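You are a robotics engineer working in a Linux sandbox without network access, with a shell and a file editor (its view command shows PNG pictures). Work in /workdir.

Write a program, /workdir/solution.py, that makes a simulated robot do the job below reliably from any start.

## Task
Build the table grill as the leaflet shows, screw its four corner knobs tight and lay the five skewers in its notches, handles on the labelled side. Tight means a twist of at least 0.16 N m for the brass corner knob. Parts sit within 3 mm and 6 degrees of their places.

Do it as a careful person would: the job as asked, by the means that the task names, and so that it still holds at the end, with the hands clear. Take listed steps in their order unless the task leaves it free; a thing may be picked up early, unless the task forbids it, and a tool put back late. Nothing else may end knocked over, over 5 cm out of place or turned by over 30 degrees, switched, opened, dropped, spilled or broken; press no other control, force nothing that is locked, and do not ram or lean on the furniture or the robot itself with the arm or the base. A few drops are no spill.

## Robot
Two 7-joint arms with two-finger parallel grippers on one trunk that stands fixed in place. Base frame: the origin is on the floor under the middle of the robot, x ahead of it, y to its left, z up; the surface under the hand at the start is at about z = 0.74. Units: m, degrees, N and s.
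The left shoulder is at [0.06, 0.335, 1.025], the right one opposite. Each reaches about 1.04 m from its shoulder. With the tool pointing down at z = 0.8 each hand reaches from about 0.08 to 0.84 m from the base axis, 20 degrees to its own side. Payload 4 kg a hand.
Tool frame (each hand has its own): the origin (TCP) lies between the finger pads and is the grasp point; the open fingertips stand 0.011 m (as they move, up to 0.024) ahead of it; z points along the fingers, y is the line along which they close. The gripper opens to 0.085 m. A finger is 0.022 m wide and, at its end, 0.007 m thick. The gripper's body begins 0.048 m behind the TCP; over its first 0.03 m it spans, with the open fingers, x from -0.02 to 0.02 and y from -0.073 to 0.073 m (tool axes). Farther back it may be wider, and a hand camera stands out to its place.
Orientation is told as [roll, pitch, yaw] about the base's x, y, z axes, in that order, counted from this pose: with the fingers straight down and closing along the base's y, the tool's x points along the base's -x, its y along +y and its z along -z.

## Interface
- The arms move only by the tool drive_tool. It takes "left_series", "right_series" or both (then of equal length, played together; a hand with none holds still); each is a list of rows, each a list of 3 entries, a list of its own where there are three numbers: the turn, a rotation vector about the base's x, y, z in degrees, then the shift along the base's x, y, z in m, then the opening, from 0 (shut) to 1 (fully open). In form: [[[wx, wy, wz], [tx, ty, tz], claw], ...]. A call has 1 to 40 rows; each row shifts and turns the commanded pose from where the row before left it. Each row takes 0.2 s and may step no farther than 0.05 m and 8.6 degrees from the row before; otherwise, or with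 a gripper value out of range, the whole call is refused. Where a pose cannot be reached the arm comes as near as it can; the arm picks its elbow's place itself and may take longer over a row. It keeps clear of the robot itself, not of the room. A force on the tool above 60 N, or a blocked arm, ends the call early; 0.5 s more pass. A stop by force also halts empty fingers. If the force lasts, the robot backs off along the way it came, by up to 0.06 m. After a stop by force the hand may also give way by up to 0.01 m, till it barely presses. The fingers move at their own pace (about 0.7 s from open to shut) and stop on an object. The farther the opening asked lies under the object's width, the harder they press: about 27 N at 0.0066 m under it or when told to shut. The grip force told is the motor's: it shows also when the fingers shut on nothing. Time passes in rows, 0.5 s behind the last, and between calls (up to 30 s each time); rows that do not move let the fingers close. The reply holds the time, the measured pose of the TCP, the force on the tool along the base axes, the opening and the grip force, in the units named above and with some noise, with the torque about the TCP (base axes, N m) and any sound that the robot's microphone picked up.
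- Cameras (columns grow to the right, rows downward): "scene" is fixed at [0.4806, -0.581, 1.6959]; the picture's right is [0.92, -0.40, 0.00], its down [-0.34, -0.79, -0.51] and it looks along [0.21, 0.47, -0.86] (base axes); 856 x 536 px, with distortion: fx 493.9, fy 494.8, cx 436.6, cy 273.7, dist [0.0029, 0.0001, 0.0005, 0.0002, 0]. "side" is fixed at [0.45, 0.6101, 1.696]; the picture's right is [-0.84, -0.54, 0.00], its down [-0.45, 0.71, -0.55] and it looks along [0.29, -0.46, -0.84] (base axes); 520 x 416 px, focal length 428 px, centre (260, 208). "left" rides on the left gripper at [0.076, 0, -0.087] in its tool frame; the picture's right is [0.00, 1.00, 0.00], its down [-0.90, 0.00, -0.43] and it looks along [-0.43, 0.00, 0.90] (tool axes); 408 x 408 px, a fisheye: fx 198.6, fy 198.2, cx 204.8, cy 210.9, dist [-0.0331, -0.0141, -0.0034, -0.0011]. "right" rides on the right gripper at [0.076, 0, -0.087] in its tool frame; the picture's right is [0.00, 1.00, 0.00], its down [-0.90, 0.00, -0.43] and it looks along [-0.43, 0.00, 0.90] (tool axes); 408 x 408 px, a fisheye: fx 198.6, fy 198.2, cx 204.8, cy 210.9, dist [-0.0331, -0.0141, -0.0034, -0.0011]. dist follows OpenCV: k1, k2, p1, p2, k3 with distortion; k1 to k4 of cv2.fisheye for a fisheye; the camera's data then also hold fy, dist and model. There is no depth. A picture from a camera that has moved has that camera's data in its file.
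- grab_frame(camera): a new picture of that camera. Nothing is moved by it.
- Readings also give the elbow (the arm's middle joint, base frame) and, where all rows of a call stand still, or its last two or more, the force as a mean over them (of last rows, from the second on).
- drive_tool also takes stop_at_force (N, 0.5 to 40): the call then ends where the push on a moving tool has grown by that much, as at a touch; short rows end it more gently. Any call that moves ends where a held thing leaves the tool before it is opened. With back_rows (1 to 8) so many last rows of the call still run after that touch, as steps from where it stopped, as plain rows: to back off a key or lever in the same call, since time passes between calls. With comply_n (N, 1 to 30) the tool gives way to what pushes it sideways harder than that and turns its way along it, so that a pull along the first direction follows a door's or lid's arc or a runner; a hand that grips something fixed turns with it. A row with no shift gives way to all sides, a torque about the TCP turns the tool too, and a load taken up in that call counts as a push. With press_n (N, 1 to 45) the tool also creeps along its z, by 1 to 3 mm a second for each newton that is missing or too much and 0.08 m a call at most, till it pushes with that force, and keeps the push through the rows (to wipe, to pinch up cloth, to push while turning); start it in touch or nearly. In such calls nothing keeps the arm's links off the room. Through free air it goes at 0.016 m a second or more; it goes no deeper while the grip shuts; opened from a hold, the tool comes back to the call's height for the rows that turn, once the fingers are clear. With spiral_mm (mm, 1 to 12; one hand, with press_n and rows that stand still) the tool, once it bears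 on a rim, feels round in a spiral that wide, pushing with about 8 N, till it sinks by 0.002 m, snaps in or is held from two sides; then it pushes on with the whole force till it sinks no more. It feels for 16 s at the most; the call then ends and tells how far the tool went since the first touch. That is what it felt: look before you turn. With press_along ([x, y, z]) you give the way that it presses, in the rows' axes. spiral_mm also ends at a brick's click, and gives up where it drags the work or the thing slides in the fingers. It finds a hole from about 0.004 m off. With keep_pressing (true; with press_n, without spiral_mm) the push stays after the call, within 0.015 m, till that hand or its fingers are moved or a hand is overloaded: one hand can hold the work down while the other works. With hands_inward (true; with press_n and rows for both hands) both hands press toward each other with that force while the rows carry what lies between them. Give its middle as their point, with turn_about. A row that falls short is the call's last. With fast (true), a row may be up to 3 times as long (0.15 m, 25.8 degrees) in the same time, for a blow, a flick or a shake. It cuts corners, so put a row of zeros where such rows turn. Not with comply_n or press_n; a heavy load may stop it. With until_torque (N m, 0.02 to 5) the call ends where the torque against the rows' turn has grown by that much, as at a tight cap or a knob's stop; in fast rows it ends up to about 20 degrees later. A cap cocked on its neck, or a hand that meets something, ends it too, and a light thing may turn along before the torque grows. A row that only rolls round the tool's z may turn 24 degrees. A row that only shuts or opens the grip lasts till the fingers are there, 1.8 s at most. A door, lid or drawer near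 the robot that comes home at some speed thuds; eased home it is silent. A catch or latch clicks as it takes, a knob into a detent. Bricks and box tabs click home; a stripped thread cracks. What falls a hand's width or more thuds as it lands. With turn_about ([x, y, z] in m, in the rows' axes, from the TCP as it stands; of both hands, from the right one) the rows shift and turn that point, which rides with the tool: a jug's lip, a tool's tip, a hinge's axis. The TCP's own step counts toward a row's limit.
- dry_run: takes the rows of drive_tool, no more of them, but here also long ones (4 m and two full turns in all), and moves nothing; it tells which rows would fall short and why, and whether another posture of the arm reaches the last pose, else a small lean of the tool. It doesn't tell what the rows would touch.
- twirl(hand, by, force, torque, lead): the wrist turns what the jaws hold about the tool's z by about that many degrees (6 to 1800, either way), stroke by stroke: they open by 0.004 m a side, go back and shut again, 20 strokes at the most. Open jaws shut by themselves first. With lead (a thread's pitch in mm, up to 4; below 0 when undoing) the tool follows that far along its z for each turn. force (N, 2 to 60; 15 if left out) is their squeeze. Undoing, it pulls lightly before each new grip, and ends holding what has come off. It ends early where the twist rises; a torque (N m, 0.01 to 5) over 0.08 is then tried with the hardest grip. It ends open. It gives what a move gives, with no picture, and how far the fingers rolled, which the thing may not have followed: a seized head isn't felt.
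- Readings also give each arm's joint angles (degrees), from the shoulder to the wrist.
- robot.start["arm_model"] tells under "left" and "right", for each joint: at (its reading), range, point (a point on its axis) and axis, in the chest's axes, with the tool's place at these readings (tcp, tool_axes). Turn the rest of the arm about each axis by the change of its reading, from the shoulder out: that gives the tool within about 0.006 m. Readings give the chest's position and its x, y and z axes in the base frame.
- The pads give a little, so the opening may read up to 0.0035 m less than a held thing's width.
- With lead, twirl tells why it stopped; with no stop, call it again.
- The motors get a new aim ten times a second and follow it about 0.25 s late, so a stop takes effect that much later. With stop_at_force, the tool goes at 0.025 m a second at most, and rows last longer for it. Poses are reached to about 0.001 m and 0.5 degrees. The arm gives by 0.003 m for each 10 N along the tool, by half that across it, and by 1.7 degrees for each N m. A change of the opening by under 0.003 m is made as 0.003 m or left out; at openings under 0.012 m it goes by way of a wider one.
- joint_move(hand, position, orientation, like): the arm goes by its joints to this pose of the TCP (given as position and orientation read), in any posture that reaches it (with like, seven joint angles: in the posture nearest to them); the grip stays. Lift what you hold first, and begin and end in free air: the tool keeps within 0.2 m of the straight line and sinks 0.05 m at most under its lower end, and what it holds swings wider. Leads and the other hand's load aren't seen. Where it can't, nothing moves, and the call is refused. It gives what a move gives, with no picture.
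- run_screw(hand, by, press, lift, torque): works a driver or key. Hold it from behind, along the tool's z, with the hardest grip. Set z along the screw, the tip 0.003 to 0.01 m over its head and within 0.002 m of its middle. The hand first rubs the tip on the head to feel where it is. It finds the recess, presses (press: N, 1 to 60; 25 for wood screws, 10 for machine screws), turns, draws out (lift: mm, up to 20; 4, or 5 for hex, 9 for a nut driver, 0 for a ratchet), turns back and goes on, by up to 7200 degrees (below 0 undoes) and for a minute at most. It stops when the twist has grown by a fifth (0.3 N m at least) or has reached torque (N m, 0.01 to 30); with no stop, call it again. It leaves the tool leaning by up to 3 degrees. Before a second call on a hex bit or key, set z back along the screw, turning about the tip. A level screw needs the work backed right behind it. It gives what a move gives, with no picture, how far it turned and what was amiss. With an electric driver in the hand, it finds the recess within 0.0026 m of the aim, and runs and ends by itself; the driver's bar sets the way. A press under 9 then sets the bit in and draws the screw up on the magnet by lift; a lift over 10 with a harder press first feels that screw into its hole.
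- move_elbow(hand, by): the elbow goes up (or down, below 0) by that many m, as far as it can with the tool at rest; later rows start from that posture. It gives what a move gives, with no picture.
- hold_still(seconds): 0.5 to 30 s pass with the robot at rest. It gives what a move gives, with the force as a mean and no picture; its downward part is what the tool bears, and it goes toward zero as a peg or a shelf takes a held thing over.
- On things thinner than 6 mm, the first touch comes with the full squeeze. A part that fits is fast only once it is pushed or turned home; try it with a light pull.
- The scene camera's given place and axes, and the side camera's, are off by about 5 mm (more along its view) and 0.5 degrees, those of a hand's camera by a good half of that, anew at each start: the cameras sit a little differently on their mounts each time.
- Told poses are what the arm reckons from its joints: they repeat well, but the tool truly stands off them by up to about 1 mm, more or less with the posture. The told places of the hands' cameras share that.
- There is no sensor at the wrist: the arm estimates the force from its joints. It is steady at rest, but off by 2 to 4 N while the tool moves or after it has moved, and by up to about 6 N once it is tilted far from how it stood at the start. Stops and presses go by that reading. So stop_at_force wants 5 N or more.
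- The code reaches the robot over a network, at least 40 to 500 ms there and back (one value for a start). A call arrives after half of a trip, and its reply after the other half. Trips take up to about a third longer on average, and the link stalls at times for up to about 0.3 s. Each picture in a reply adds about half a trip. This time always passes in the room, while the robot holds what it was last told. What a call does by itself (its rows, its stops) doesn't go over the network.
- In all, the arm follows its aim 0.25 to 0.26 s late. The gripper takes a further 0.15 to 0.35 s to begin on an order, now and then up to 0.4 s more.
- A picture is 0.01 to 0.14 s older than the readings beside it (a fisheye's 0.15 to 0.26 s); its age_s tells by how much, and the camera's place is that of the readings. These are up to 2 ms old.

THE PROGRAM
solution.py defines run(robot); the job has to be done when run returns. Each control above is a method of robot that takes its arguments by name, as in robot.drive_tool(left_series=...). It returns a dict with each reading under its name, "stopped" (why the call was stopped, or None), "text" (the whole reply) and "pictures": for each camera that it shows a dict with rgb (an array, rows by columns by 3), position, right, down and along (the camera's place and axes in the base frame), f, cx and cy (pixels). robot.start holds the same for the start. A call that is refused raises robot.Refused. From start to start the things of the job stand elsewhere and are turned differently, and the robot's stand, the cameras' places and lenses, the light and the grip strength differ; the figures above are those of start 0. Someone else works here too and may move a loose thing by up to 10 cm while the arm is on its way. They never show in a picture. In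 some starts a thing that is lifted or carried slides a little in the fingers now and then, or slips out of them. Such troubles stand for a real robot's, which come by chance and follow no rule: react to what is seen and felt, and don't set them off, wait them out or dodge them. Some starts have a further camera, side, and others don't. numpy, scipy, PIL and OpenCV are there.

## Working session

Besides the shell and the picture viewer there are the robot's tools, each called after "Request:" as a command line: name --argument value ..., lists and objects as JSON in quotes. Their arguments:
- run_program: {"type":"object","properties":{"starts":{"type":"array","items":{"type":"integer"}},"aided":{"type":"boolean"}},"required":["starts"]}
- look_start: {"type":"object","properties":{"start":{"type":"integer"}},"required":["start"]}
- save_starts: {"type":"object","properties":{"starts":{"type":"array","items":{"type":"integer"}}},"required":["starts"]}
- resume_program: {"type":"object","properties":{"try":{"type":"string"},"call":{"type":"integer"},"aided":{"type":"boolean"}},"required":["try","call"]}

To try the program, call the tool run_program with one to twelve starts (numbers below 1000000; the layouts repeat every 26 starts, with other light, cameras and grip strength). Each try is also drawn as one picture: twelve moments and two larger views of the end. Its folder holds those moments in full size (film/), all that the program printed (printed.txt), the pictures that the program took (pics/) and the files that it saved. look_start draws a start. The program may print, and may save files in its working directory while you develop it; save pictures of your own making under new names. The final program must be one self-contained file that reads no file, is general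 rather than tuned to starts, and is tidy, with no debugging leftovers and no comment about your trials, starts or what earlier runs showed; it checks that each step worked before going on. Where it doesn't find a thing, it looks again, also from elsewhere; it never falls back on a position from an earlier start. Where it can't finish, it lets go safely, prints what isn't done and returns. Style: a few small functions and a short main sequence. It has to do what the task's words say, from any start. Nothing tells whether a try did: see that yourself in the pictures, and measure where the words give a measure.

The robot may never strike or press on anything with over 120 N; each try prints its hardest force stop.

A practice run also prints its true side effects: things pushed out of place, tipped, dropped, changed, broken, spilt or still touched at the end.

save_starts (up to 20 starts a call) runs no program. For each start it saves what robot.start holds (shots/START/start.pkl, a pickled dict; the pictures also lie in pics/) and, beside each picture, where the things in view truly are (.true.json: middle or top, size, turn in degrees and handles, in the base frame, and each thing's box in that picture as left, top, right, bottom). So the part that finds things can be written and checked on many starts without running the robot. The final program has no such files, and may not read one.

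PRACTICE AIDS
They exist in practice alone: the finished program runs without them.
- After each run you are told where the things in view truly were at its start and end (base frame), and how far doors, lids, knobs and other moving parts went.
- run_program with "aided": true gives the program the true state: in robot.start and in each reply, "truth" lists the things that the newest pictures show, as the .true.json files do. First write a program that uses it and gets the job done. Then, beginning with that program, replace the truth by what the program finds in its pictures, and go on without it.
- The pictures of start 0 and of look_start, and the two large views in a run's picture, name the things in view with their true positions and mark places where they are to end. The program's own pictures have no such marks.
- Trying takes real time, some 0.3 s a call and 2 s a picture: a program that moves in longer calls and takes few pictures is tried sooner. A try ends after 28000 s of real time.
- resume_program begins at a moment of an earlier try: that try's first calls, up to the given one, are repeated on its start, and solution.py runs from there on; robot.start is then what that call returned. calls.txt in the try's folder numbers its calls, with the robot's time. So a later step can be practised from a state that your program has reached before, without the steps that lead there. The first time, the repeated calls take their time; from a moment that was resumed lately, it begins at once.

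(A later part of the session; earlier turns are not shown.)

Request:
run_program --starts '[32,41,42,33,36,28,29,47,48,49,51,40]' --aided true

```text
start 32: the program ran to its end; ended at 1763 s after 790 calls; force stops 0; side effects: none; picture: runs/025_start32/film.png
truly, at the start (base frame, m): notched grill wall middle [0.67, 0.195, 0.778], turned 0.0 degrees; grill end wall middle [0.541, 0.065, 0.778], turned -90.0 degrees; cast charcoal grate middle [0.647, 0.358, 0.754], turned 15.0 degrees; notched grill wall middle [0.67, 0.247, 0.778], turned 0.0 degrees; grill end wall middle [0.549, -0.117, 0.751], turned -89.0 degrees; cast charcoal grate middle [0.923, 0.339, 0.754], turned 160.0 degrees; dark-handled skewer middle [0.828, -0.07, 0.745], turned 174.0 degrees; dark-handled skewer middle [0.676, -0.447, 0.745], turned -91.0 degrees; dark-handled skewer middle [0.7, -0.315, 0.76], turned -90.0 degrees; dark-handled skewer middle [0.7, -0.359, 0.76], turned -90.0 degrees; dark-handled skewer middle [0.7, -0.403, 0.76], turned -90.0 degrees; brass corner knob middle [0.517, -0.312, 0.752], turned -109.0 degrees; brass corner knob middle [0.546, -0.373, 0.752], turned 139.0 degrees; brass corner knob middle [0.652, -0.509, 0.752], turned -42.0 degrees; brass corner knob middle [0.535, -0.245, 0.752], turned 51.0 degrees; table grill pan middle [0.705, -0.015, 0.801], turned -90.0 degrees
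truly, at the end (base frame, m): notched grill wall middle [0.769, -0.015, 0.815], turned 90.0 degrees; grill end wall middle [0.706, -0.16, 0.815], turned 0.0 degrees; cast charcoal grate middle [0.706, -0.077, 0.788], turned 90.0 degrees; notched grill wall middle [0.64, -0.015, 0.815], turned -90.0 degrees; grill end wall middle [0.705, 0.128, 0.815], turned -180.0 degrees; cast charcoal grate middle [0.705, 0.046, 0.788], turned 90.0 degrees; dark-handled skewer middle [0.683, -0.103, 0.842], turned -90.0 degrees; dark-handled skewer middle [0.684, -0.06, 0.842], turned -90.0 degrees; dark-handled skewer middle [0.684, 0.072, 0.842], turned -90.0 degrees; dark-handled skewer middle [0.684, 0.029, 0.842], turned -90.0 degrees; dark-handled skewer middle [0.684, -0.016, 0.842], turned -90.0 degrees; brass corner knob middle [0.77, -0.145, 0.862], turned -2.0 degrees; brass corner knob middle [0.64, 0.115, 0.862], turned 45.0 degrees; brass corner knob middle [0.64, -0.145, 0.862], turned 124.0 degrees; brass corner knob middle [0.77, 0.115, 0.862], turned 60.0 degrees
The grill is built, its knobs are tight and the skewers lie in it.

start 41: the program ran to its end; ended at 2320 s after 1018 calls; force stops 0; side effects: none; picture: runs/025_start41/film.png
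truly, at the start (base frame, m): notched grill wall middle [0.67, 0.345, 0.778], turned 0.0 degrees; grill end wall middle [0.531, 0.251, 0.761], turned -16.0 degrees; cast charcoal grate middle [0.608, 0.607, 0.754], turned -95.0 degrees; notched grill wall middle [0.67, 0.397, 0.778], turned 0.0 degrees; grill end wall middle [0.559, 0.109, 0.751], turned 94.0 degrees; cast charcoal grate middle [0.859, 0.561, 0.754], turned -116.0 degrees; dark-handled skewer middle [0.821, 0.112, 0.745], turned -11.0 degrees; dark-handled skewer middle [0.7, -0.121, 0.76], turned -90.0 degrees; dark-handled skewer middle [0.7, -0.165, 0.76], turned -90.0 degrees; dark-handled skewer middle [0.7, -0.209, 0.76], turned -90.0 degrees; dark-handled skewer middle [0.7, -0.253, 0.76], turned -90.0 degrees; brass corner knob middle [0.53, -0.31, 0.752], turned 39.0 degrees; brass corner knob middle [0.611, -0.312, 0.752], turned 114.0 degrees; brass corner knob middle [0.531, -0.017, 0.752], turned -170.0 degrees; brass corner knob middle [0.699, -0.344, 0.752], turned 148.0 degrees; table grill pan middle [0.705, 0.135, 0.801], turned -90.0 degrees
truly, at the end (base frame, m): notched grill wall middle [0.77, 0.135, 0.815], turned -90.0 degrees; grill end wall middle [0.705, -0.009, 0.815], turned 0.0 degrees; cast charcoal grate middle [0.704, 0.073, 0.788], turned -90.0 degrees; notched grill wall middle [0.64, 0.135, 0.815], turned -90.0 degrees; grill end wall middle [0.704, 0.279, 0.815], turned -180.0 degrees; cast charcoal grate middle [0.705, 0.194, 0.788], turned -90.0 degrees; dark-handled skewer middle [0.684, 0.048, 0.842], turned -90.0 degrees; dark-handled skewer middle [0.684, 0.222, 0.842], turned -90.0 degrees; dark-handled skewer middle [0.682, 0.179, 0.842], turned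 -90.0 degrees; dark-handled skewer middle [0.683, 0.136, 0.842], turned -90.0 degrees; dark-handled skewer middle [0.683, 0.091, 0.842], turned -90.0 degrees; brass corner knob middle [0.64, 0.265, 0.862], turned 36.0 degrees; brass corner knob middle [0.77, 0.005, 0.862], turned -146.0 degrees; brass corner knob middle [0.77, 0.265, 0.862], turned -69.0 degrees; brass corner knob middle [0.64, 0.005, 0.862], turned 85.0 degrees
While fitting knob 4: the knob is not where it was.
The grill is built, its knobs are tight and the skewers lie in it.

start 42: the program ran to its end; ended at 2590 s after 1288 calls; force stops 1, the hardest at 78 N; side effects: none; picture: runs/025_start42/film.png
truly, at the start (base frame, m): notched grill wall middle [0.672, 0.345, 0.778], turned 0.0 degrees; grill end wall middle [0.514, 0.296, 0.747], turned 93.0 degrees; cast charcoal grate middle [0.579, 0.544, 0.754], turned 160.0 degrees; notched grill wall middle [0.67, 0.397, 0.778], turned 0.0 degrees; grill end wall middle [0.549, 0.091, 0.752], turned -101.0 degrees; cast charcoal grate middle [0.843, 0.54, 0.754], turned -179.0 degrees; dark-handled skewer middle [0.833, 0.112, 0.745], turned 7.0 degrees; dark-handled skewer middle [0.7, -0.121, 0.76], turned -90.0 degrees; dark-handled skewer middle [0.765, -0.194, 0.76], turned 84.0 degrees; dark-handled skewer middle [0.717, -0.343, 0.745], turned 93.0 degrees; dark-handled skewer middle [0.7, -0.253, 0.76], turned -90.0 degrees; brass corner knob middle [0.523, -0.055, 0.752], turned -87.0 degrees; brass corner knob middle [0.521, -0.226, 0.752], turned -24.0 degrees; brass corner knob middle [0.715, -0.036, 0.752], turned -108.0 degrees; brass corner knob middle [0.593, -0.008, 0.752], turned 162.0 degrees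; table grill pan middle [0.705, 0.135, 0.801], turned -90.0 degrees
truly, at the end (base frame, m): notched grill wall middle [0.579, 0.222, 0.845], turned -117.0 degrees; grill end wall middle [0.461, 0.122, 0.805], turned -29.0 degrees; cast charcoal grate middle [0.509, 0.195, 0.789], turned 63.0 degrees; notched grill wall middle [0.473, 0.28, 0.797], turned -117.0 degrees; grill end wall middle [0.59, 0.378, 0.837], turned 151.0 degrees; cast charcoal grate middle [0.564, 0.304, 0.803], turned 63.0 degrees; dark-handled skewer middle [0.682, 0.556, 0.745], turned -173.0 degrees; dark-handled skewer middle [0.7, -0.121, 0.76], turned -90.0 degrees; dark-handled skewer middle [0.765, -0.194, 0.76], turned 84.0 degrees; dark-handled skewer middle [0.717, -0.343, 0.745], turned 93.0 degrees; dark-handled skewer middle [0.7, -0.253, 0.76], turned -90.0 degrees; brass corner knob middle [0.503, 0.109, 0.875], turned -176.0 degrees; brass corner knob middle [0.514, 0.399, 0.856], turned -54.0 degrees; brass corner knob middle [0.396, 0.168, 0.832], turned 29.0 degrees; brass corner knob middle [0.62, 0.339, 0.903], turned 132.0 degrees; table grill pan middle [0.532, 0.249, 0.809], turned -117.0 degrees
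While fitting knob 4: the knob is not where it was.
While fitting knob 4: the right arm stopped short: stopped in row 4 (right hand): the arm was blocked; the commanded pose is now the measured one.
While fitting knob 4: the knob has slipped from the hand.
While fitting knob 4: the knob is not where it was.
While fitting knob 4: the knob has slipped from the hand.
While fitting knob 4: the knob has slipped from the hand.
While fitting knob 4: the knob has slipped from the hand.
While fitting knob 4: the knob is not where it was.
While fitting knob 4: the knob has slipped from the hand.
While fitting knob 4: the pan is not where it was.
While finding the parts: the knob has slipped from the hand.
While finding the parts: the left hand struck something: stopped in row 7 (left hand): the force on the tool passed its limit at 78 N (the readings are from after the stop); the commanded pose is now the measured one.
While finding the parts: the pan is not to be seen.
While finding the parts: the pan is not to be seen.
While finding the parts: the pan is not to be seen.
While finding the parts: the pan is not to be seen.
While finding the parts: the pan is not to be seen.
While finding the parts: the pan is not to be seen.
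While finding the parts: the pan is not to be seen.
While finding the parts: the pan is not to be seen.
While finding the parts: the pan is not to be seen.
While finding the parts: the pan is not to be seen.
Not done: finding the parts, fitting knob 4, tightening knob 4, fitting skewer 1, fitting skewer 2, fitting skewer 3, fitting skewer 4, fitting skewer 5, the last look.

start 33: the program ran to its end; ended at 1826 s after 898 calls; force stops 0; side effects: none; picture: runs/025_start33/film.png
truly, at the start (base frame, m): notched grill wall middle [0.72, 0.195, 0.778], turned 0.0 degrees; grill end wall middle [0.61, 0.108, 0.761], turned 82.0 degrees; cast charcoal grate middle [0.607, 0.421, 0.754], turned -153.0 degrees; notched grill wall middle [0.72, 0.247, 0.778], turned 0.0 degrees; grill end wall middle [0.61, -0.134, 0.751], turned 88.0 degrees; cast charcoal grate middle [0.83, 0.354, 0.754], turned 45.0 degrees; dark-handled skewer middle [0.75, -0.227, 0.76], turned -90.0 degrees; dark-handled skewer middle [0.75, -0.271, 0.76], turned -90.0 degrees; dark-handled skewer middle [0.75, -0.315, 0.76], turned -90.0 degrees; dark-handled skewer middle [0.75, -0.359, 0.76], turned -90.0 degrees; dark-handled skewer middle [0.75, -0.403, 0.76], turned -90.0 degrees; brass corner knob middle [0.836, -0.538, 0.752], turned -64.0 degrees; brass corner knob middle [0.605, -0.459, 0.752], turned -110.0 degrees; brass corner knob middle [0.679, -0.459, 0.752], turned -40.0 degrees; brass corner knob middle [0.581, -0.289, 0.752], turned -123.0 degrees; table grill pan middle [0.755, -0.015, 0.801], turned -90.0 degrees
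truly, at the end (base frame, m): notched grill wall middle [0.82, -0.011, 0.815], turned -87.0 degrees; grill end wall middle [0.762, -0.158, 0.815], turned 2.0 degrees; cast charcoal grate middle [0.753, 0.046, 0.788], turned -88.0 degrees; notched grill wall middle [0.69, -0.017, 0.815], turned -88.0 degrees; grill end wall middle [0.75, 0.13, 0.815], turned -177.0 degrees; cast charcoal grate middle [0.759, -0.075, 0.788], turned 92.0 degrees; dark-handled skewer middle [0.738, -0.103, 0.842], turned -87.0 degrees; dark-handled skewer middle [0.73, 0.073, 0.842], turned -87.0 degrees; dark-handled skewer middle [0.732, 0.029, 0.842], turned -88.0 degrees; dark-handled skewer middle [0.735, -0.015, 0.842], turned -87.0 degrees; dark-handled skewer middle [0.736, -0.059, 0.842], turned -87.0 degrees; brass corner knob middle [0.696, -0.147, 0.862], turned 39.0 degrees; brass corner knob middle [0.685, 0.113, 0.862], turned -128.0 degrees; brass corner knob middle [0.826, -0.141, 0.862], turned -78.0 degrees; brass corner knob middle [0.814, 0.119, 0.862], turned -100.0 degrees
While fitting grate 2: the grate is not where it was.
While fitting skewer 5: the skewer is not where it was.
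The grill is built, its knobs are tight and the skewers lie in it.

start 36: the program ran to its end; ended at 2125 s after 912 calls; force stops 0; side effects: none; picture: runs/025_start36/film.png
truly, at the start (base frame, m): notched grill wall middle [0.72, 0.145, 0.778], turned 0.0 degrees; grill end wall middle [0.579, 0.024, 0.761], turned 120.0 degrees; cast charcoal grate middle [0.659, 0.425, 0.754], turned 69.0 degrees; notched grill wall middle [0.72, 0.197, 0.778], turned 0.0 degrees; grill end wall middle [0.591, -0.145, 0.778], turned -90.0 degrees; cast charcoal grate middle [0.949, 0.323, 0.754], turned 77.0 degrees; dark-handled skewer middle [0.75, -0.277, 0.76], turned -90.0 degrees; dark-handled skewer middle [0.75, -0.321, 0.76], turned -90.0 degrees; dark-handled skewer middle [0.75, -0.365, 0.76], turned -90.0 degrees; dark-handled skewer middle [0.75, -0.409, 0.76], turned -90.0 degrees; dark-handled skewer middle [0.739, -0.501, 0.747], turned 69.0 degrees; brass corner knob middle [0.587, -0.498, 0.752], turned 108.0 degrees; brass corner knob middle [0.787, -0.229, 0.752], turned -108.0 degrees; brass corner knob middle [0.588, -0.311, 0.752], turned 37.0 degrees; brass corner knob middle [0.57, -0.246, 0.752], turned -16.0 degrees; table grill pan middle [0.755, -0.065, 0.801], turned -90.0 degrees
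truly, at the end (base frame, m): notched grill wall middle [0.816, -0.072, 0.815], turned 89.0 degrees; grill end wall middle [0.754, 0.073, 0.815], turned 179.0 degrees; cast charcoal grate middle [0.753, -0.011, 0.788], turned 89.0 degrees; notched grill wall middle [0.686, -0.069, 0.815], turned -91.0 degrees; grill end wall middle [0.748, -0.215, 0.815], turned -1.0 degrees; cast charcoal grate middle [0.75, -0.132, 0.788], turned 89.0 degrees; dark-handled skewer middle [0.729, -0.114, 0.842], turned -91.0 degrees; dark-handled skewer middle [0.732, 0.018, 0.842], turned -91.0 degrees; dark-handled skewer middle [0.731, -0.026, 0.842], turned -91.0 degrees; dark-handled skewer middle [0.731, -0.07, 0.842], turned -91.0 degrees; dark-handled skewer middle [0.729, -0.158, 0.842], turned -91.0 degrees; brass corner knob middle [0.688, 0.06, 0.862], turned -112.0 degrees; brass corner knob middle [0.684, -0.2, 0.862], turned -92.0 degrees; brass corner knob middle [0.813, -0.202, 0.862], turned 139.0 degrees; brass corner knob middle [0.818, 0.058, 0.862], turned -15.0 degrees
While fitting grate 1: the grate is not where it was.
While fitting grate 2: the grate has slipped from the hand.
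While fitting knob 4: the knob lies otherwise than it seemed.
While fitting knob 4: there is no way to move the knob.
The grill is built, its knobs are tight and the skewers lie in it.

start 28: the program ran to its end; ended at 1813 s after 840 calls; force stops 0; side effects: none; picture: runs/025_start28/film.png
truly, at the start (base frame, m): notched grill wall middle [0.67, 0.145, 0.778], turned 0.0 degrees; grill end wall middle [0.541, 0.015, 0.778], turned -90.0 degrees; cast charcoal grate middle [0.6, 0.364, 0.754], turned 173.0 degrees; notched grill wall middle [0.67, 0.197, 0.778], turned 0.0 degrees; grill end wall middle [0.541, -0.145, 0.778], turned -90.0 degrees; cast charcoal grate middle [0.761, 0.347, 0.754], turned -106.0 degrees; dark-handled skewer middle [0.749, -0.244, 0.745], turned -6.0 degrees; dark-handled skewer middle [0.491, -0.149, 0.745], turned 6.0 degrees; dark-handled skewer middle [0.7, -0.365, 0.76], turned -90.0 degrees; dark-handled skewer middle [0.7, -0.409, 0.76], turned -90.0 degrees; dark-handled skewer middle [0.719, -0.454, 0.76], turned 95.0 degrees; brass corner knob middle [0.597, 0.013, 0.752], turned 146.0 degrees; brass corner knob middle [0.713, -0.575, 0.752], turned -4.0 degrees; brass corner knob middle [0.542, -0.269, 0.752], turned 176.0 degrees; brass corner knob middle [0.561, -0.527, 0.752], turned -172.0 degrees; table grill pan middle [0.705, -0.065, 0.801], turned -90.0 degrees
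truly, at the end (base frame, m): notched grill wall middle [0.768, -0.064, 0.815], turned 91.0 degrees; grill end wall middle [0.701, 0.079, 0.815], turned -179.0 degrees; cast charcoal grate middle [0.702, -0.004, 0.788], turned 90.0 degrees; notched grill wall middle [0.638, -0.065, 0.815], turned -89.0 degrees; grill end wall middle [0.705, -0.208, 0.815], turned 1.0 degrees; cast charcoal grate middle [0.704, -0.125, 0.788], turned -89.0 degrees; dark-handled skewer middle [0.683, -0.108, 0.842], turned -179.0 degrees; dark-handled skewer middle [0.681, -0.065, 0.842], turned -89.0 degrees; dark-handled skewer middle [0.681, 0.023, 0.842], turned -89.0 degrees; dark-handled skewer middle [0.681, -0.021, 0.842], turned -89.0 degrees; dark-handled skewer middle [0.683, -0.152, 0.842], turned -89.0 degrees; brass corner knob middle [0.636, 0.065, 0.862], turned 112.0 degrees; brass corner knob middle [0.769, -0.194, 0.862], turned 96.0 degrees; brass corner knob middle [0.766, 0.066, 0.862], turned 157.0 degrees; brass corner knob middle [0.639, -0.195, 0.862], turned -28.0 degrees
The grill is built, its knobs are tight and the skewers lie in it.

start 29: the program ran to its end; ended at 2015 s after 854 calls; force stops 0; side effects: none; picture: runs/025_start29/film.png
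truly, at the start (base frame, m): notched grill wall middle [0.67, 0.345, 0.778], turned 0.0 degrees; grill end wall middle [0.535, 0.228, 0.761], turned 109.0 degrees; cast charcoal grate middle [0.618, 0.591, 0.754], turned -160.0 degrees; notched grill wall middle [0.67, 0.397, 0.778], turned 0.0 degrees; grill end wall middle [0.566, 0.08, 0.761], turned -100.0 degrees; cast charcoal grate middle [0.914, 0.48, 0.754], turned -8.0 degrees; dark-handled skewer middle [0.758, -0.062, 0.758], turned 86.0 degrees; dark-handled skewer middle [0.7, -0.121, 0.76], turned -90.0 degrees; dark-handled skewer middle [0.7, -0.165, 0.76], turned -90.0 degrees; dark-handled skewer middle [0.7, -0.209, 0.76], turned -90.0 degrees; dark-handled skewer middle [0.724, -0.331, 0.745], turned -66.0 degrees; brass corner knob middle [0.562, -0.028, 0.752], turned 58.0 degrees; brass corner knob middle [0.552, -0.392, 0.752], turned 104.0 degrees; brass corner knob middle [0.515, 0.08, 0.752], turned 131.0 degrees; brass corner knob middle [0.564, -0.275, 0.752], turned -153.0 degrees; table grill pan middle [0.705, 0.135, 0.801], turned -90.0 degrees
truly, at the end (base frame, m): notched grill wall middle [0.77, 0.135, 0.815], turned -90.0 degrees; grill end wall middle [0.705, 0.279, 0.815], turned -180.0 degrees; cast charcoal grate middle [0.706, 0.074, 0.788], turned 90.0 degrees; notched grill wall middle [0.64, 0.135, 0.815], turned -90.0 degrees; grill end wall middle [0.706, -0.009, 0.815], turned 0.0 degrees; cast charcoal grate middle [0.705, 0.196, 0.788], turned 90.0 degrees; dark-handled skewer middle [0.684, 0.047, 0.842], turned -89.0 degrees; dark-handled skewer middle [0.684, 0.223, 0.842], turned -90.0 degrees; dark-handled skewer middle [0.683, 0.179, 0.842], turned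 -90.0 degrees; dark-handled skewer middle [0.683, 0.136, 0.842], turned -90.0 degrees; dark-handled skewer middle [0.685, 0.091, 0.842], turned -90.0 degrees; brass corner knob middle [0.77, 0.265, 0.862], turned -5.0 degrees; brass corner knob middle [0.64, 0.005, 0.862], turned -111.0 degrees; brass corner knob middle [0.77, 0.005, 0.862], turned 172.0 degrees; brass corner knob middle [0.64, 0.265, 0.862], turned 147.0 degrees
The grill is built, its knobs are tight and the skewers lie in it.

start 47: the program ran to its end; ended at 2051 s after 947 calls; force stops 0; side effects: none; picture: runs/025_start47/film.png
truly, at the start (base frame, m): notched grill wall middle [0.67, 0.245, 0.778], turned 0.0 degrees; grill end wall middle [0.553, 0.086, 0.761], turned -155.0 degrees; cast charcoal grate middle [0.574, 0.399, 0.754], turned -71.0 degrees; notched grill wall middle [0.67, 0.297, 0.778], turned 0.0 degrees; grill end wall middle [0.549, -0.054, 0.761], turned 79.0 degrees; cast charcoal grate middle [0.74, 0.436, 0.754], turned -86.0 degrees; dark-handled skewer middle [0.7, -0.177, 0.76], turned -90.0 degrees; dark-handled skewer middle [0.7, -0.221, 0.76], turned -90.0 degrees; dark-handled skewer middle [0.7, -0.265, 0.76], turned -90.0 degrees; dark-handled skewer middle [0.7, -0.309, 0.76], turned -90.0 degrees; dark-handled skewer middle [0.7, -0.443, 0.745], turned -55.0 degrees; brass corner knob middle [0.541, -0.142, 0.752], turned -61.0 degrees; brass corner knob middle [0.544, -0.218, 0.752], turned -108.0 degrees; brass corner knob middle [0.601, -0.101, 0.752], turned 111.0 degrees; brass corner knob middle [0.558, -0.442, 0.752], turned -68.0 degrees; table grill pan middle [0.705, 0.035, 0.801], turned -90.0 degrees
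truly, at the end (base frame, m): notched grill wall middle [0.769, 0.034, 0.815], turned 90.0 degrees; grill end wall middle [0.705, 0.179, 0.815], turned -180.0 degrees; cast charcoal grate middle [0.706, 0.095, 0.788], turned -90.0 degrees; notched grill wall middle [0.639, 0.034, 0.815], turned -90.0 degrees; grill end wall middle [0.705, -0.109, 0.815], turned 0.0 degrees; cast charcoal grate middle [0.705, -0.028, 0.788], turned -90.0 degrees; dark-handled skewer middle [0.684, -0.009, 0.842], turned -90.0 degrees; dark-handled skewer middle [0.684, 0.123, 0.842], turned -90.0 degrees; dark-handled skewer middle [0.684, 0.079, 0.842], turned -90.0 degrees; dark-handled skewer middle [0.684, 0.035, 0.842], turned -90.0 degrees; dark-handled skewer middle [0.685, -0.053, 0.842], turned -90.0 degrees; brass corner knob middle [0.77, 0.165, 0.862], turned -100.0 degrees; brass corner knob middle [0.64, 0.165, 0.862], turned -143.0 degrees; brass corner knob middle [0.77, -0.095, 0.862], turned 174.0 degrees; brass corner knob middle [0.64, -0.095, 0.862], turned 73.0 degrees
While fitting long wall 1: the long wall did not go in.
While fitting long wall 1: the long wall did not go in.
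While fitting long wall 1: the long wall did not go in.
While fitting long wall 1: the long wall did not go in.
While fitting long wall 1: the long wall did not go in.
The grill is built, its knobs are tight and the skewers lie in it.

start 48: the program ran to its end; ended at 2080 s after 913 calls; force stops 0; side effects: none; picture: runs/025_start48/film.png
truly, at the start (base frame, m): notched grill wall middle [0.67, 0.245, 0.778], turned 0.0 degrees; grill end wall middle [0.509, 0.055, 0.747], turned -78.0 degrees; cast charcoal grate middle [0.596, 0.429, 0.754], turned 63.0 degrees; notched grill wall middle [0.67, 0.297, 0.778], turned 0.0 degrees; grill end wall middle [0.551, -0.076, 0.761], turned 156.0 degrees; cast charcoal grate middle [0.87, 0.442, 0.754], turned 92.0 degrees; dark-handled skewer middle [0.7, -0.177, 0.76], turned -90.0 degrees; dark-handled skewer middle [0.756, -0.146, 0.745], turned 88.0 degrees; dark-handled skewer middle [0.724, -0.437, 0.745], turned -64.0 degrees; dark-handled skewer middle [0.7, -0.309, 0.76], turned -90.0 degrees; dark-handled skewer middle [0.773, -0.243, 0.76], turned 95.0 degrees; brass corner knob middle [0.599, 0.016, 0.752], turned 21.0 degrees; brass corner knob middle [0.819, 0.002, 0.752], turned 81.0 degrees; brass corner knob middle [0.53, -0.317, 0.752], turned 5.0 degrees; brass corner knob middle [0.538, -0.169, 0.752], turned -115.0 degrees; table grill pan middle [0.705, 0.035, 0.801], turned -90.0 degrees
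truly, at the end (base frame, m): notched grill wall middle [0.77, 0.034, 0.815], turned 90.0 degrees; grill end wall middle [0.706, 0.178, 0.815], turned 180.0 degrees; cast charcoal grate middle [0.706, -0.027, 0.788], turned 90.0 degrees; notched grill wall middle [0.641, 0.034, 0.815], turned -90.0 degrees; grill end wall middle [0.705, -0.109, 0.815], turned 0.0 degrees; cast charcoal grate middle [0.706, 0.095, 0.788], turned 90.0 degrees; dark-handled skewer middle [0.685, 0.078, 0.842], turned -90.0 degrees; dark-handled skewer middle [0.684, -0.01, 0.842], turned -90.0 degrees; dark-handled skewer middle [0.684, 0.034, 0.842], turned -90.0 degrees; dark-handled skewer middle [0.684, 0.123, 0.842], turned -90.0 degrees; dark-handled skewer middle [0.684, -0.053, 0.842], turned -90.0 degrees; brass corner knob middle [0.64, -0.095, 0.862], turned 106.0 degrees; brass corner knob middle [0.77, 0.165, 0.862], turned 179.0 degrees; brass corner knob middle [0.64, 0.165, 0.862], turned -29.0 degrees; brass corner knob middle [0.77, -0.095, 0.862], turned -27.0 degrees
While fitting knob 1: the knob is not where it was.
The grill is built, its knobs are tight and the skewers lie in it.

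start 49: the program ran to its end; ended at 1881 s after 816 calls; force stops 0; side effects: none; picture: runs/025_start49/film.png
truly, at the start (base frame, m): notched grill wall middle [0.67, 0.245, 0.778], turned 0.0 degrees; grill end wall middle [0.547, 0.143, 0.761], turned -13.0 degrees; cast charcoal grate middle [0.557, 0.499, 0.754], turned -36.0 degrees; notched grill wall middle [0.67, 0.297, 0.778], turned 0.0 degrees; grill end wall middle [0.507, 0.009, 0.747], turned -98.0 degrees; cast charcoal grate middle [0.753, 0.436, 0.754], turned 176.0 degrees; dark-handled skewer middle [0.7, -0.177, 0.76], turned -90.0 degrees; dark-handled skewer middle [0.7, -0.221, 0.76], turned -90.0 degrees; dark-handled skewer middle [0.7, -0.265, 0.76], turned -90.0 degrees; dark-handled skewer middle [0.692, -0.398, 0.745], turned -94.0 degrees; dark-handled skewer middle [0.655, -0.126, 0.745], turned 89.0 degrees; brass corner knob middle [0.523, -0.3, 0.752], turned -95.0 degrees; brass corner knob middle [0.523, -0.252, 0.752], turned -63.0 degrees; brass corner knob middle [0.676, -0.502, 0.752], turned -20.0 degrees; brass corner knob middle [0.53, -0.189, 0.752], turned 165.0 degrees; table grill pan middle [0.705, 0.035, 0.801], turned -90.0 degrees
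truly, at the end (base frame, m): notched grill wall middle [0.77, 0.034, 0.815], turned 90.0 degrees; grill end wall middle [0.706, 0.179, 0.815], turned 180.0 degrees; cast charcoal grate middle [0.706, 0.095, 0.788], turned -90.0 degrees; notched grill wall middle [0.64, 0.035, 0.815], turned -90.0 degrees; grill end wall middle [0.705, -0.109, 0.815], turned 0.0 degrees; cast charcoal grate middle [0.704, -0.027, 0.788], turned 90.0 degrees; dark-handled skewer middle [0.683, 0.035, 0.842], turned -90.0 degrees; dark-handled skewer middle [0.685, 0.123, 0.842], turned -90.0 degrees; dark-handled skewer middle [0.683, 0.078, 0.842], turned -90.0 degrees; dark-handled skewer middle [0.684, -0.009, 0.842], turned -90.0 degrees; dark-handled skewer middle [0.684, -0.054, 0.842], turned -90.0 degrees; brass corner knob middle [0.769, -0.096, 0.862], turned 5.0 degrees; brass corner knob middle [0.77, 0.164, 0.862], turned -4.0 degrees; brass corner knob middle [0.639, -0.095, 0.862], turned 99.0 degrees; brass corner knob middle [0.64, 0.165, 0.862], turned 146.0 degrees
While fitting end wall 2: the end wall is not where it was.
The grill is built, its knobs are tight and the skewers lie in it.

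start 51: the program ran to its end; ended at 2245 s after 878 calls; force stops 0; side effects: none; picture: runs/025_start51/film.png
truly, at the start (base frame, m): notched grill wall middle [0.67, 0.345, 0.778], turned 0.0 degrees; grill end wall middle [0.561, 0.201, 0.751], turned 90.0 degrees; cast charcoal grate middle [0.56, 0.522, 0.754], turned -61.0 degrees; notched grill wall middle [0.67, 0.397, 0.778], turned 0.0 degrees; grill end wall middle [0.541, 0.055, 0.778], turned -90.0 degrees; cast charcoal grate middle [0.823, 0.537, 0.754], turned 113.0 degrees; dark-handled skewer middle [0.726, -0.049, 0.745], turned -89.0 degrees; dark-handled skewer middle [0.7, -0.121, 0.76], turned -90.0 degrees; dark-handled skewer middle [0.7, -0.165, 0.76], turned -90.0 degrees; dark-handled skewer middle [0.7, -0.209, 0.76], turned -90.0 degrees; dark-handled skewer middle [0.7, -0.253, 0.76], turned -90.0 degrees; brass corner knob middle [0.618, -0.287, 0.752], turned 83.0 degrees; brass corner knob middle [0.793, -0.355, 0.752], turned -21.0 degrees; brass corner knob middle [0.717, -0.365, 0.752], turned 63.0 degrees; brass corner knob middle [0.542, -0.284, 0.752], turned 34.0 degrees; table grill pan middle [0.705, 0.135, 0.801], turned -90.0 degrees
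truly, at the end (base frame, m): notched grill wall middle [0.768, 0.132, 0.815], turned -91.0 degrees; grill end wall middle [0.706, 0.277, 0.815], turned 179.0 degrees; cast charcoal grate middle [0.703, 0.072, 0.788], turned -91.0 degrees; notched grill wall middle [0.638, 0.134, 0.815], turned -91.0 degrees; grill end wall middle [0.701, -0.011, 0.815], turned -1.0 degrees; cast charcoal grate middle [0.704, 0.194, 0.788], turned 89.0 degrees; dark-handled skewer middle [0.681, 0.045, 0.842], turned -91.0 degrees; dark-handled skewer middle [0.683, 0.222, 0.842], turned -91.0 degrees; dark-handled skewer middle [0.682, 0.178, 0.842], turned -90.0 degrees; dark-handled skewer middle [0.682, 0.134, 0.842], turned -91.0 degrees; dark-handled skewer middle [0.682, 0.089, 0.842], turned -91.0 degrees; brass corner knob middle [0.636, 0.004, 0.862], turned 87.0 degrees; brass corner knob middle [0.766, 0.002, 0.862], turned 59.0 degrees; brass corner knob middle [0.64, 0.264, 0.862], turned -115.0 degrees; brass corner knob middle [0.77, 0.262, 0.862], turned 54.0 degrees
The grill is built, its knobs are tight and the skewers lie in it.

start 40: the program ran to its end; ended at 1812 s after 795 calls; force stops 0; side effects: none; picture: runs/025_start40/film.png
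truly, at the start (base frame, m): notched grill wall middle [0.67, 0.345, 0.778], turned 0.0 degrees; grill end wall middle [0.561, 0.2, 0.761], turned -81.0 degrees; cast charcoal grate middle [0.674, 0.611, 0.754], turned -115.0 degrees; notched grill wall middle [0.67, 0.397, 0.778], turned 0.0 degrees; grill end wall middle [0.556, 0.062, 0.761], turned -86.0 degrees; cast charcoal grate middle [0.925, 0.508, 0.754], turned 98.0 degrees; dark-handled skewer middle [0.7, -0.077, 0.76], turned -90.0 degrees; dark-handled skewer middle [0.7, -0.121, 0.76], turned -90.0 degrees; dark-handled skewer middle [0.7, -0.165, 0.76], turned -90.0 degrees; dark-handled skewer middle [0.7, -0.209, 0.76], turned -90.0 degrees; dark-handled skewer middle [0.7, -0.253, 0.76], turned -90.0 degrees; brass corner knob middle [0.516, 0.035, 0.752], turned 0.0 degrees; brass corner knob middle [0.633, -0.339, 0.752], turned -91.0 degrees; brass corner knob middle [0.643, -0.041, 0.752], turned -175.0 degrees; brass corner knob middle [0.807, -0.344, 0.752], turned 136.0 degrees; table grill pan middle [0.705, 0.135, 0.801], turned -90.0 degrees
truly, at the end (base frame, m): notched grill wall middle [0.77, 0.135, 0.815], turned -90.0 degrees; grill end wall middle [0.706, 0.279, 0.815], turned 180.0 degrees; cast charcoal grate middle [0.706, 0.074, 0.788], turned -90.0 degrees; notched grill wall middle [0.64, 0.135, 0.815], turned -90.0 degrees; grill end wall middle [0.706, -0.009, 0.815], turned 0.0 degrees; cast charcoal grate middle [0.706, 0.196, 0.788], turned 90.0 degrees; dark-handled skewer middle [0.684, 0.048, 0.842], turned -90.0 degrees; dark-handled skewer middle [0.684, 0.223, 0.842], turned -90.0 degrees; dark-handled skewer middle [0.683, 0.179, 0.842], turned -90.0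 degrees; dark-handled skewer middle [0.684, 0.135, 0.842], turned -90.0 degrees; dark-handled skewer middle [0.684, 0.091, 0.842], turned -90.0 degrees; brass corner knob middle [0.77, 0.265, 0.862], turned -19.0 degrees; brass corner knob middle [0.64, 0.265, 0.862], turned -108.0 degrees; brass corner knob middle [0.77, 0.005, 0.862], turned 106.0 degrees; brass corner knob middle [0.64, 0.005, 0.862], turned -137.0 degrees
The grill is built, its knobs are tight and the skewers lie in it.
```

```bash
cd /workdir; cp -r src bak_src25; grep -v "travel\|merits\|   pan \|strokes" runs/025_start42/log.txt | awk '$1>1330' | cut -c1-260 | head -120
```

```text
1351 c274 p134     knob 0.75 0.61 -0.02 -0.23
1351 c276 p134   found knob [780. -34. 862.] err [-2.3 -1.2  0.3] yaw 0.0 tilt 0.0/0.0
1351 c277 p134 plan knob left 1.8 True [780. -34. 862.] lean 32 slant 0 
1367 c279 p136   refined 0.95 0.92 knob [780. -33. 865.] err [-2.  -0.1  2.7] yaw 0.0 tilt 0.0/0.0
1367 c280 p136 plan knob left 2.6 True [780. -33. 865.] lean 32 slant 0 
1372 c281 p137   refined 0.97 1.02 knob [780. -33. 865.] err [-1.9  0.3  2.9] yaw 0.0 tilt 0.0/0.0
1381 c281 p137   gap 0.0239 short [ 0.5  0.9 -0.5  0.1 -0.1 -0.1]
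1386 c282 p137 !! While fitting knob 4: the knob has slipped from the hand.
1400 c284 p140     knob 0.63 -0.02 -0.04 -0.72
1400 c285 p140   found knob [780. -34. 863.] err [-0.8 -0.4  0.6] yaw 0.0 tilt 0.0/0.0
1400 c286 p140 plan knob left 2.0 True [780. -34. 863.] lean 24 slant 0 
1413 c287 p142   refined 0.94 0.94 knob [779. -34. 863.] err [-1.9 -0.1  1.4] yaw 0.0 tilt 0.0/0.0
1413 c288 p142 plan knob left 1.7 True [779. -34. 863.] lean 32 slant 0 
1418 c290 p143   refined 0.95 0.95 knob [779. -34. 863.] err [-1.7  0.3  1.5] yaw 0.0 tilt 0.0/0.0
1426 c290 p143   gap 0.0239 short [ 0.3  0.8  0.3  0.1 -0.1  0. ]
1431 c290 p143 !! While fitting knob 4: the knob has slipped from the hand.
1444 c292 p146     knob 0.26 0.16 0.10 0.00
1462 c292 p150   elbow left [0.195, 0.6518, 1.2601]
1482 c296 p156     knob 0.45 0.31 -0.18 -0.24
1514 c302 p164     knob 0.53 0.27 -0.18 -0.22
1514 c304 p164   found knob [610. 207. 863.] err [-2.4  0.3  1.5] yaw 0.0 tilt 0.0/0.0
1514 c307 p164 plan knob left 1.0 True [610. 207. 863.] lean 10 slant 0 
1529 c308 p166   refined 0.81 0.70 knob [610. 205. 862.] err [-2.2 -2.1  0.2] yaw 0.0 tilt 0.0/0.0
1529 c310 p166 plan knob left 1.0 True [610. 205. 862.] lean 5 slant 0 
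1535 c312 p167   refined 0.69 0.59 knob [610. 206. 861.] err [-1.8 -1.  -0.6] yaw 0.0 tilt 0.0/0.0
1544 c312 p167   gap 0.0236 short [ 0.1 -0.6 -0.4  0.  -0.2 -0.2]
1548 c312 p167 !! While fitting knob 4: the knob has slipped from the hand.
1555 c314 p170     knob 0.57 0.47 -0.09 -0.14
1555 c316 p170   found knob [731. 231. 831.] err [-10.6   7.4 -31.2] yaw 0.0 tilt 0.0/0.0
1555 c317 p170 plan knob left 2.2 True [731. 231. 831.] lean 32 slant 0 
1564 c322 p172 gone knob 0.52 0.43 [731. 231. 831.]
1564 c322 p172 !! While fitting knob 4: the knob is not where it was.
1580 c326 p175     knob 0.25 0.22 -0.03 -0.17
1611 c327 p184   elbow right [0.1879, -0.6439, 1.2739]
1615 c330 p185     knob 0.23 0.00 -0.16 -0.26
1649 c337 p193     knob 0.70 0.17 -0.15 -0.28
1649 c340 p193   found knob [752. -33. 862.] err [-1.1 -0.6 -0.2] yaw 0.0 tilt 0.0/0.0
1649 c341 p193 plan knob right 1.0 True [752. -33. 862.] lean 24 slant 0 
1668 c343 p195   refined 0.81 0.80 knob [752. -33. 860.] err [-1.3 -0.7 -1.5] yaw 0.0 tilt 0.0/0.0
1668 c344 p195 plan knob right 1.2 True [752. -33. 860.] lean 32 slant 0 
1674 c347 p196   refined 0.87 1.09 knob [752. -33. 861.] err [-1.2 -1.1 -1.1] yaw 0.0 tilt 0.0/0.0
1683 c347 p196   gap 0.0239 short [-0.1  0.7  0.4 -0.1  0.1  0.1]
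1687 c347 p196 stuck right stopped in row 5 (right hand): the arm was blocked; the commanded pose is now the measured one [0.7359, -0.0477, 0.8793] [-5.2, 25.5, -124.1] [10.7, 56.1, -8.5, 53.5, -16.4, 55.8, 50.1] [-4.9, -0.7, -1.5] time: 1687.2 left_position: 
1694 c347 p196 !! While fitting knob 4: the knob has slipped from the hand.
1706 c348 p199     knob 0.59 0.14 0.10 0.04
1706 c349 p199   found knob [617. -21. 865.] err [-1.7  0.8  1.1] yaw 0.0 tilt 0.0/1.0
1706 c350 p199 plan knob left 0.5 True [617. -21. 865.] lean 16 slant 0 
1713 c352 p201   refined 0.88 0.89 knob [617. -21. 864.] err [-1.8  0.6  0.1] yaw 0.0 tilt 0.0/1.0
1713 c352 p201 misfit knob 7.98
1713 c354 p201 plan knob left 0.6 True [617. -21. 864.] lean 10 slant 0 
1720 c356 p202   refined 0.88 0.83 knob [617. -22. 864.] err [-1.9  0.3  0.3] yaw 0.0 tilt 0.0/1.0
1728 c356 p202   gap 0.0236 short [ 0.7  0.1  1.2 -0.   0.   0.2]
1736 c356 p203 !! While fitting knob 4: the pan is not where it was.
1741 c356 p203 !! While finding the parts: the knob has slipped from the hand.
1746 c357 p204 !! While finding the parts: the left hand struck something: stopped in row 7 (left hand): the force on the tool passed its limit at 78 N (the readings are from after the stop); the commanded pose is now the measured one.
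1787 c360 p215   elbow left [0.3262, 0.615, 1.1839]
1795 c360 p216   elbow left [0.4031, 0.182, 1.219]
1827 c364 p226 !! While finding the parts: the pan is not to be seen.
1904 c369 p248 !! While finding the parts: the pan is not to be seen.
1954 c374 p259   elbow left [0.325, 0.614, 1.1859]
1963 c374 p260   elbow left [0.4022, 0.1849, 1.2231]
1968 c374 p261   elbow left [0.337, 0.1311, 1.272]
1984 c375 p265   elbow right [0.324, -0.6181, 1.1819]
1994 c375 p267   elbow right [0.3327, -0.148, 1.2879]
2002 c379 p270 !! While finding the parts: the pan is not to be seen.
2070 c383 p287   elbow right [0.3289, -0.6129, 1.182]
2078 c383 p288   elbow right [0.404, -0.193, 1.2241]
2087 c388 p292 !! While finding the parts: the pan is not to be seen.
2134 c392 p303   elbow left [0.3259, 0.615, 1.185]
2143 c392 p304   elbow left [0.4021, 0.192, 1.2282]
2175 c397 p314 !! While finding the parts: the pan is not to be seen.
2241 c402 p331   elbow right [0.3251, -0.6139, 1.1871]
2256 c405 p336 !! While finding the parts: the pan is not to be seen.
2300 c409 p347   elbow left [0.3251, 0.6132, 1.188]
2334 c413 p358 !! While finding the parts: the pan is not to be seen.
2406 c418 p375   elbow right [0.3251, -0.6141, 1.1869]
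2421 c422 p380 !! While finding the parts: the pan is not to be seen.
2466 c425 p391   elbow left [0.3231, 0.6151, 1.1881]
2503 c429 p402 !! While finding the parts: the pan is not to be seen.
2569 c432 p419   elbow right [0.3248, -0.614, 1.1871]
2584 c435 p424 !! While finding the parts: the pan is not to be seen.
2590 c436 p424 !! Not done: finding the parts, fitting knob 4, tightening knob 4, fitting skewer 1, fitting skewer 2, fitting skewer 3, fitting skewer 4, fitting skewer 5, the last look.
```

View /workdir/runs/025_start42/film.png

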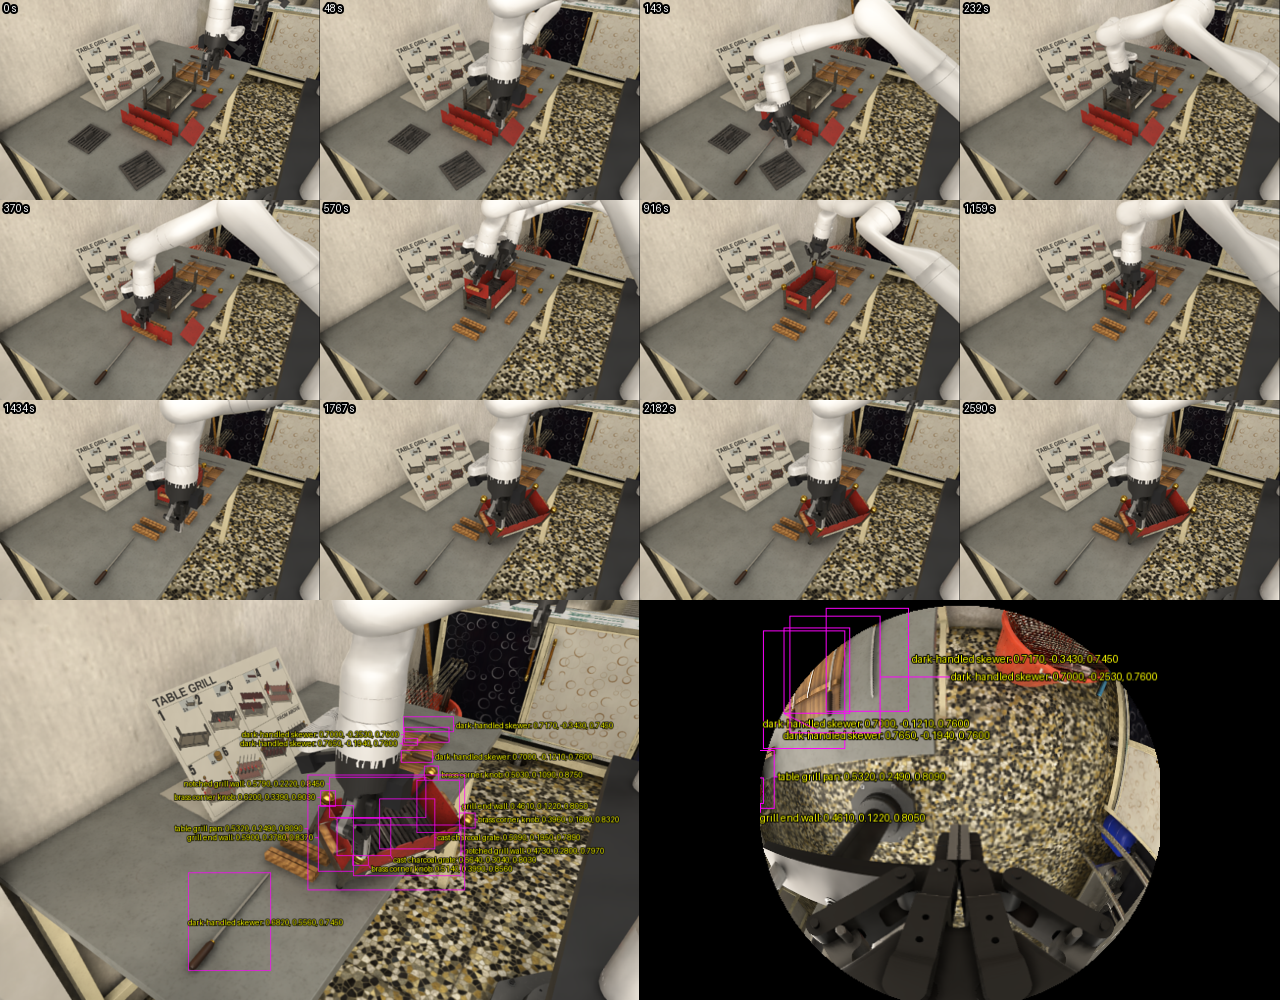

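```bash
cd /workdir && grep -v "travel\|merits" runs/025_start42/log.txt | awk '$1>1040 && $1<1352' | cut -c1-230 | head -120
```

```text
1044 c242 p104   gap 0.0232 short [ 0.2 -0.1 -0.7  0.2  0.3  0.2]
1055 c242 p105     pan 0.35 pan [703. 135. 801.] err [-1.6 -0.4 -0. ] yaw -0.0 tilt 0.0/0.0
1055 c243 p105   slid [ 0. -0.  0.  0.  0.  0.] 0.72
1055 c243 p105   held knob [639. 264. 893.] err [-1.   1.3 -0.2] yaw 0.0 tilt 0.1/0.0
1055 c243 p105   line up 0.025 [-0.6 -0.  -0.4  0.1  0.1 -0.1]
1061 c243 p105   knob height 0.0003557508921210317
1069 c244 p107     pan 0.36 pan [703. 134. 801.] err [-1.6 -0.6 -0. ] yaw -0.0 tilt 0.0/0.0
1069 c245 p107   refined 0.86 0.93 knob [638. 265. 869.] err [-1.7 -0.1  1.1] yaw 0.0 tilt 0.0/0.0
1069 c245 p107 misfit knob 0.29
1069 c246 p107 tighten left 120 0
1098 c246 p107   strokes 0.0232 [-0.04, 0.04, 0.02] [3.9, 2.3, -1.5] [([0.64, 0.265, 0.867], -144.0), ([0.705, 0.135, 0.801], -90.0)]
1118 c246 p107   strokes 0.0232 [-0.17, -0.15, 0.04] [3.0, 1.7, -1.4] [([0.64, 0.265, 0.866], 96.0), ([0.705, 0.135, 0.801], -90.0)]
1140 c246 p107   strokes 0.0232 [0.12, 0.14, 0.05] [4.6, -0.9, -0.6] [([0.64, 0.265, 0.864], -24.0), ([0.705, 0.135, 0.801], -90.0)]
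1161 c246 p107   strokes 0.0232 [0.01, -0.2, 0.07] [2.6, 1.4, -2.5] [([0.64, 0.265, 0.863], -144.0), ([0.705, 0.135, 0.801], -90.0)]
1183 c246 p107   strokes 0.0232 [0.14, 0.03, 0.25] [0.3, 0.3, 0.1] [([0.64, 0.265, 0.862], -24.0), ([0.705, 0.135, 0.801], -90.0)]
1202 c246 p107 twirl 2400.0 the twist at the wrist rose to the torque asked for 2.0 [([0.64, 0.265, 0.862], -23.0), ([0.705, 0.135, 0.801], -90.0)]
1206 c248 p107 plan knob right 3.3 True [715. -37. 749.] lean 24 slant 0 
1218 c252 p109 gone knob 0.80 0.48 [715. -37. 749.]
1218 c252 p109 !! While fitting knob 4: the knob is not where it was.
1230 c254 p112     knob 0.86 0.86 -0.22 -29.72
1230 c257 p112   found knob [714. -37. 751.] err [-0.9 -1.4 -0.8] yaw 0.0 tilt 0.0/0.0
1230 c258 p112 plan knob right 2.0 True [714. -37. 751.] lean 24 slant 0 
1239 c260 p114   refined 0.87 0.86 knob [714. -37. 752.] err [-0.7 -1.2 -0.2] yaw 0.0 tilt 0.0/0.0
1239 c261 p114 plan knob right 2.2 True [714. -37. 752.] lean 32 slant 0 
1245 c265 p115   refined 0.99 1.23 knob [714. -37. 752.] err [-0.8 -1.2 -0.2] yaw 0.0 tilt 0.0/0.0
1256 c265 p115   gap 0.0236 short [-0.4 -1.5 -0.   0.  -0.1 -0.2]
1256 c265 p115 drawn out [-13.   -7.5   0. ]
1268 c265 p116     pan 0.61 pan [705. 134. 801.] err [ 0.  -0.6 -0. ] yaw -0.2 tilt 0.0/0.0
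1268 c265 p116   slid [ 0. -0.  0.  0.  0. -0.] 0.81
1268 c265 p116   held knob [638.   4. 894.] err [-1.   0.2  1. ] yaw 0.0 tilt 0.1/1.0
1268 c265 p116   line up 0.025 [-1.  -1.3  0.8  0.  -0.1  0.2]
1274 c265 p116   knob height 0.00597393278620284
1291 c265 p116   knob height -0.0006260672137970991 None : [-0.0002, -0.0002, -0.0014] chest position: [-0.0005, -0.0001, 1.0248] chest axes: [[1.0, 0.0, 0.0004], [0.0, 1.0, 0.0001], [-0.0004, -0.0001, 1.0]]
1295 c265 p116 stuck right stopped in row 4 (right hand): the arm was blocked; the commanded pose is now the measured one [0.63, 0.0122, 0.8846] [1.8, 31.5, 141.2] [56.4, 56.7, 28.2, 57.4, 8.8, 65.4, -83.6] [-2.1, 0.9, -4.4] time:
1295 c265 p116 !! While fitting knob 4: the right arm stopped short: stopped in row 4 (right hand): the arm was blocked; the commanded pose is now the measured one.
1299 c266 p116 !! While fitting knob 4: the knob has slipped from the hand.
1306 c267 p119     knob 0.54 0.42 -0.15 -0.17
1306 c268 p119   found knob [635.  -0. 855.] err [ -4.5  -4.3 -38.3] yaw 0.0 tilt 0.0/1.0
1306 c269 p119 plan knob right 1.1 True [635.  -0. 855.] lean 10 slant 0 
1314 c270 p121     pan 0.17 pan [701. 133. 801.] err [ 3.1 48.  -0. ] yaw -8.7 tilt 0.0/0.0
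1314 c270 p121 gone knob -0.18 -0.06 [635.  -0. 855.]
1314 c270 p121 !! While fitting knob 4: the knob is not where it was.
1321 c271 p124     knob -0.07 -0.18 -0.29 -0.67
1351 c274 p134     knob 0.75 0.61 -0.02 -0.23
1351 c276 p134   found knob [780. -34. 862.] err [-2.3 -1.2  0.3] yaw 0.0 tilt 0.0/0.0
1351 c277 p134 plan knob left 1.8 True [780. -34. 862.] lean 32 slant 0 
```

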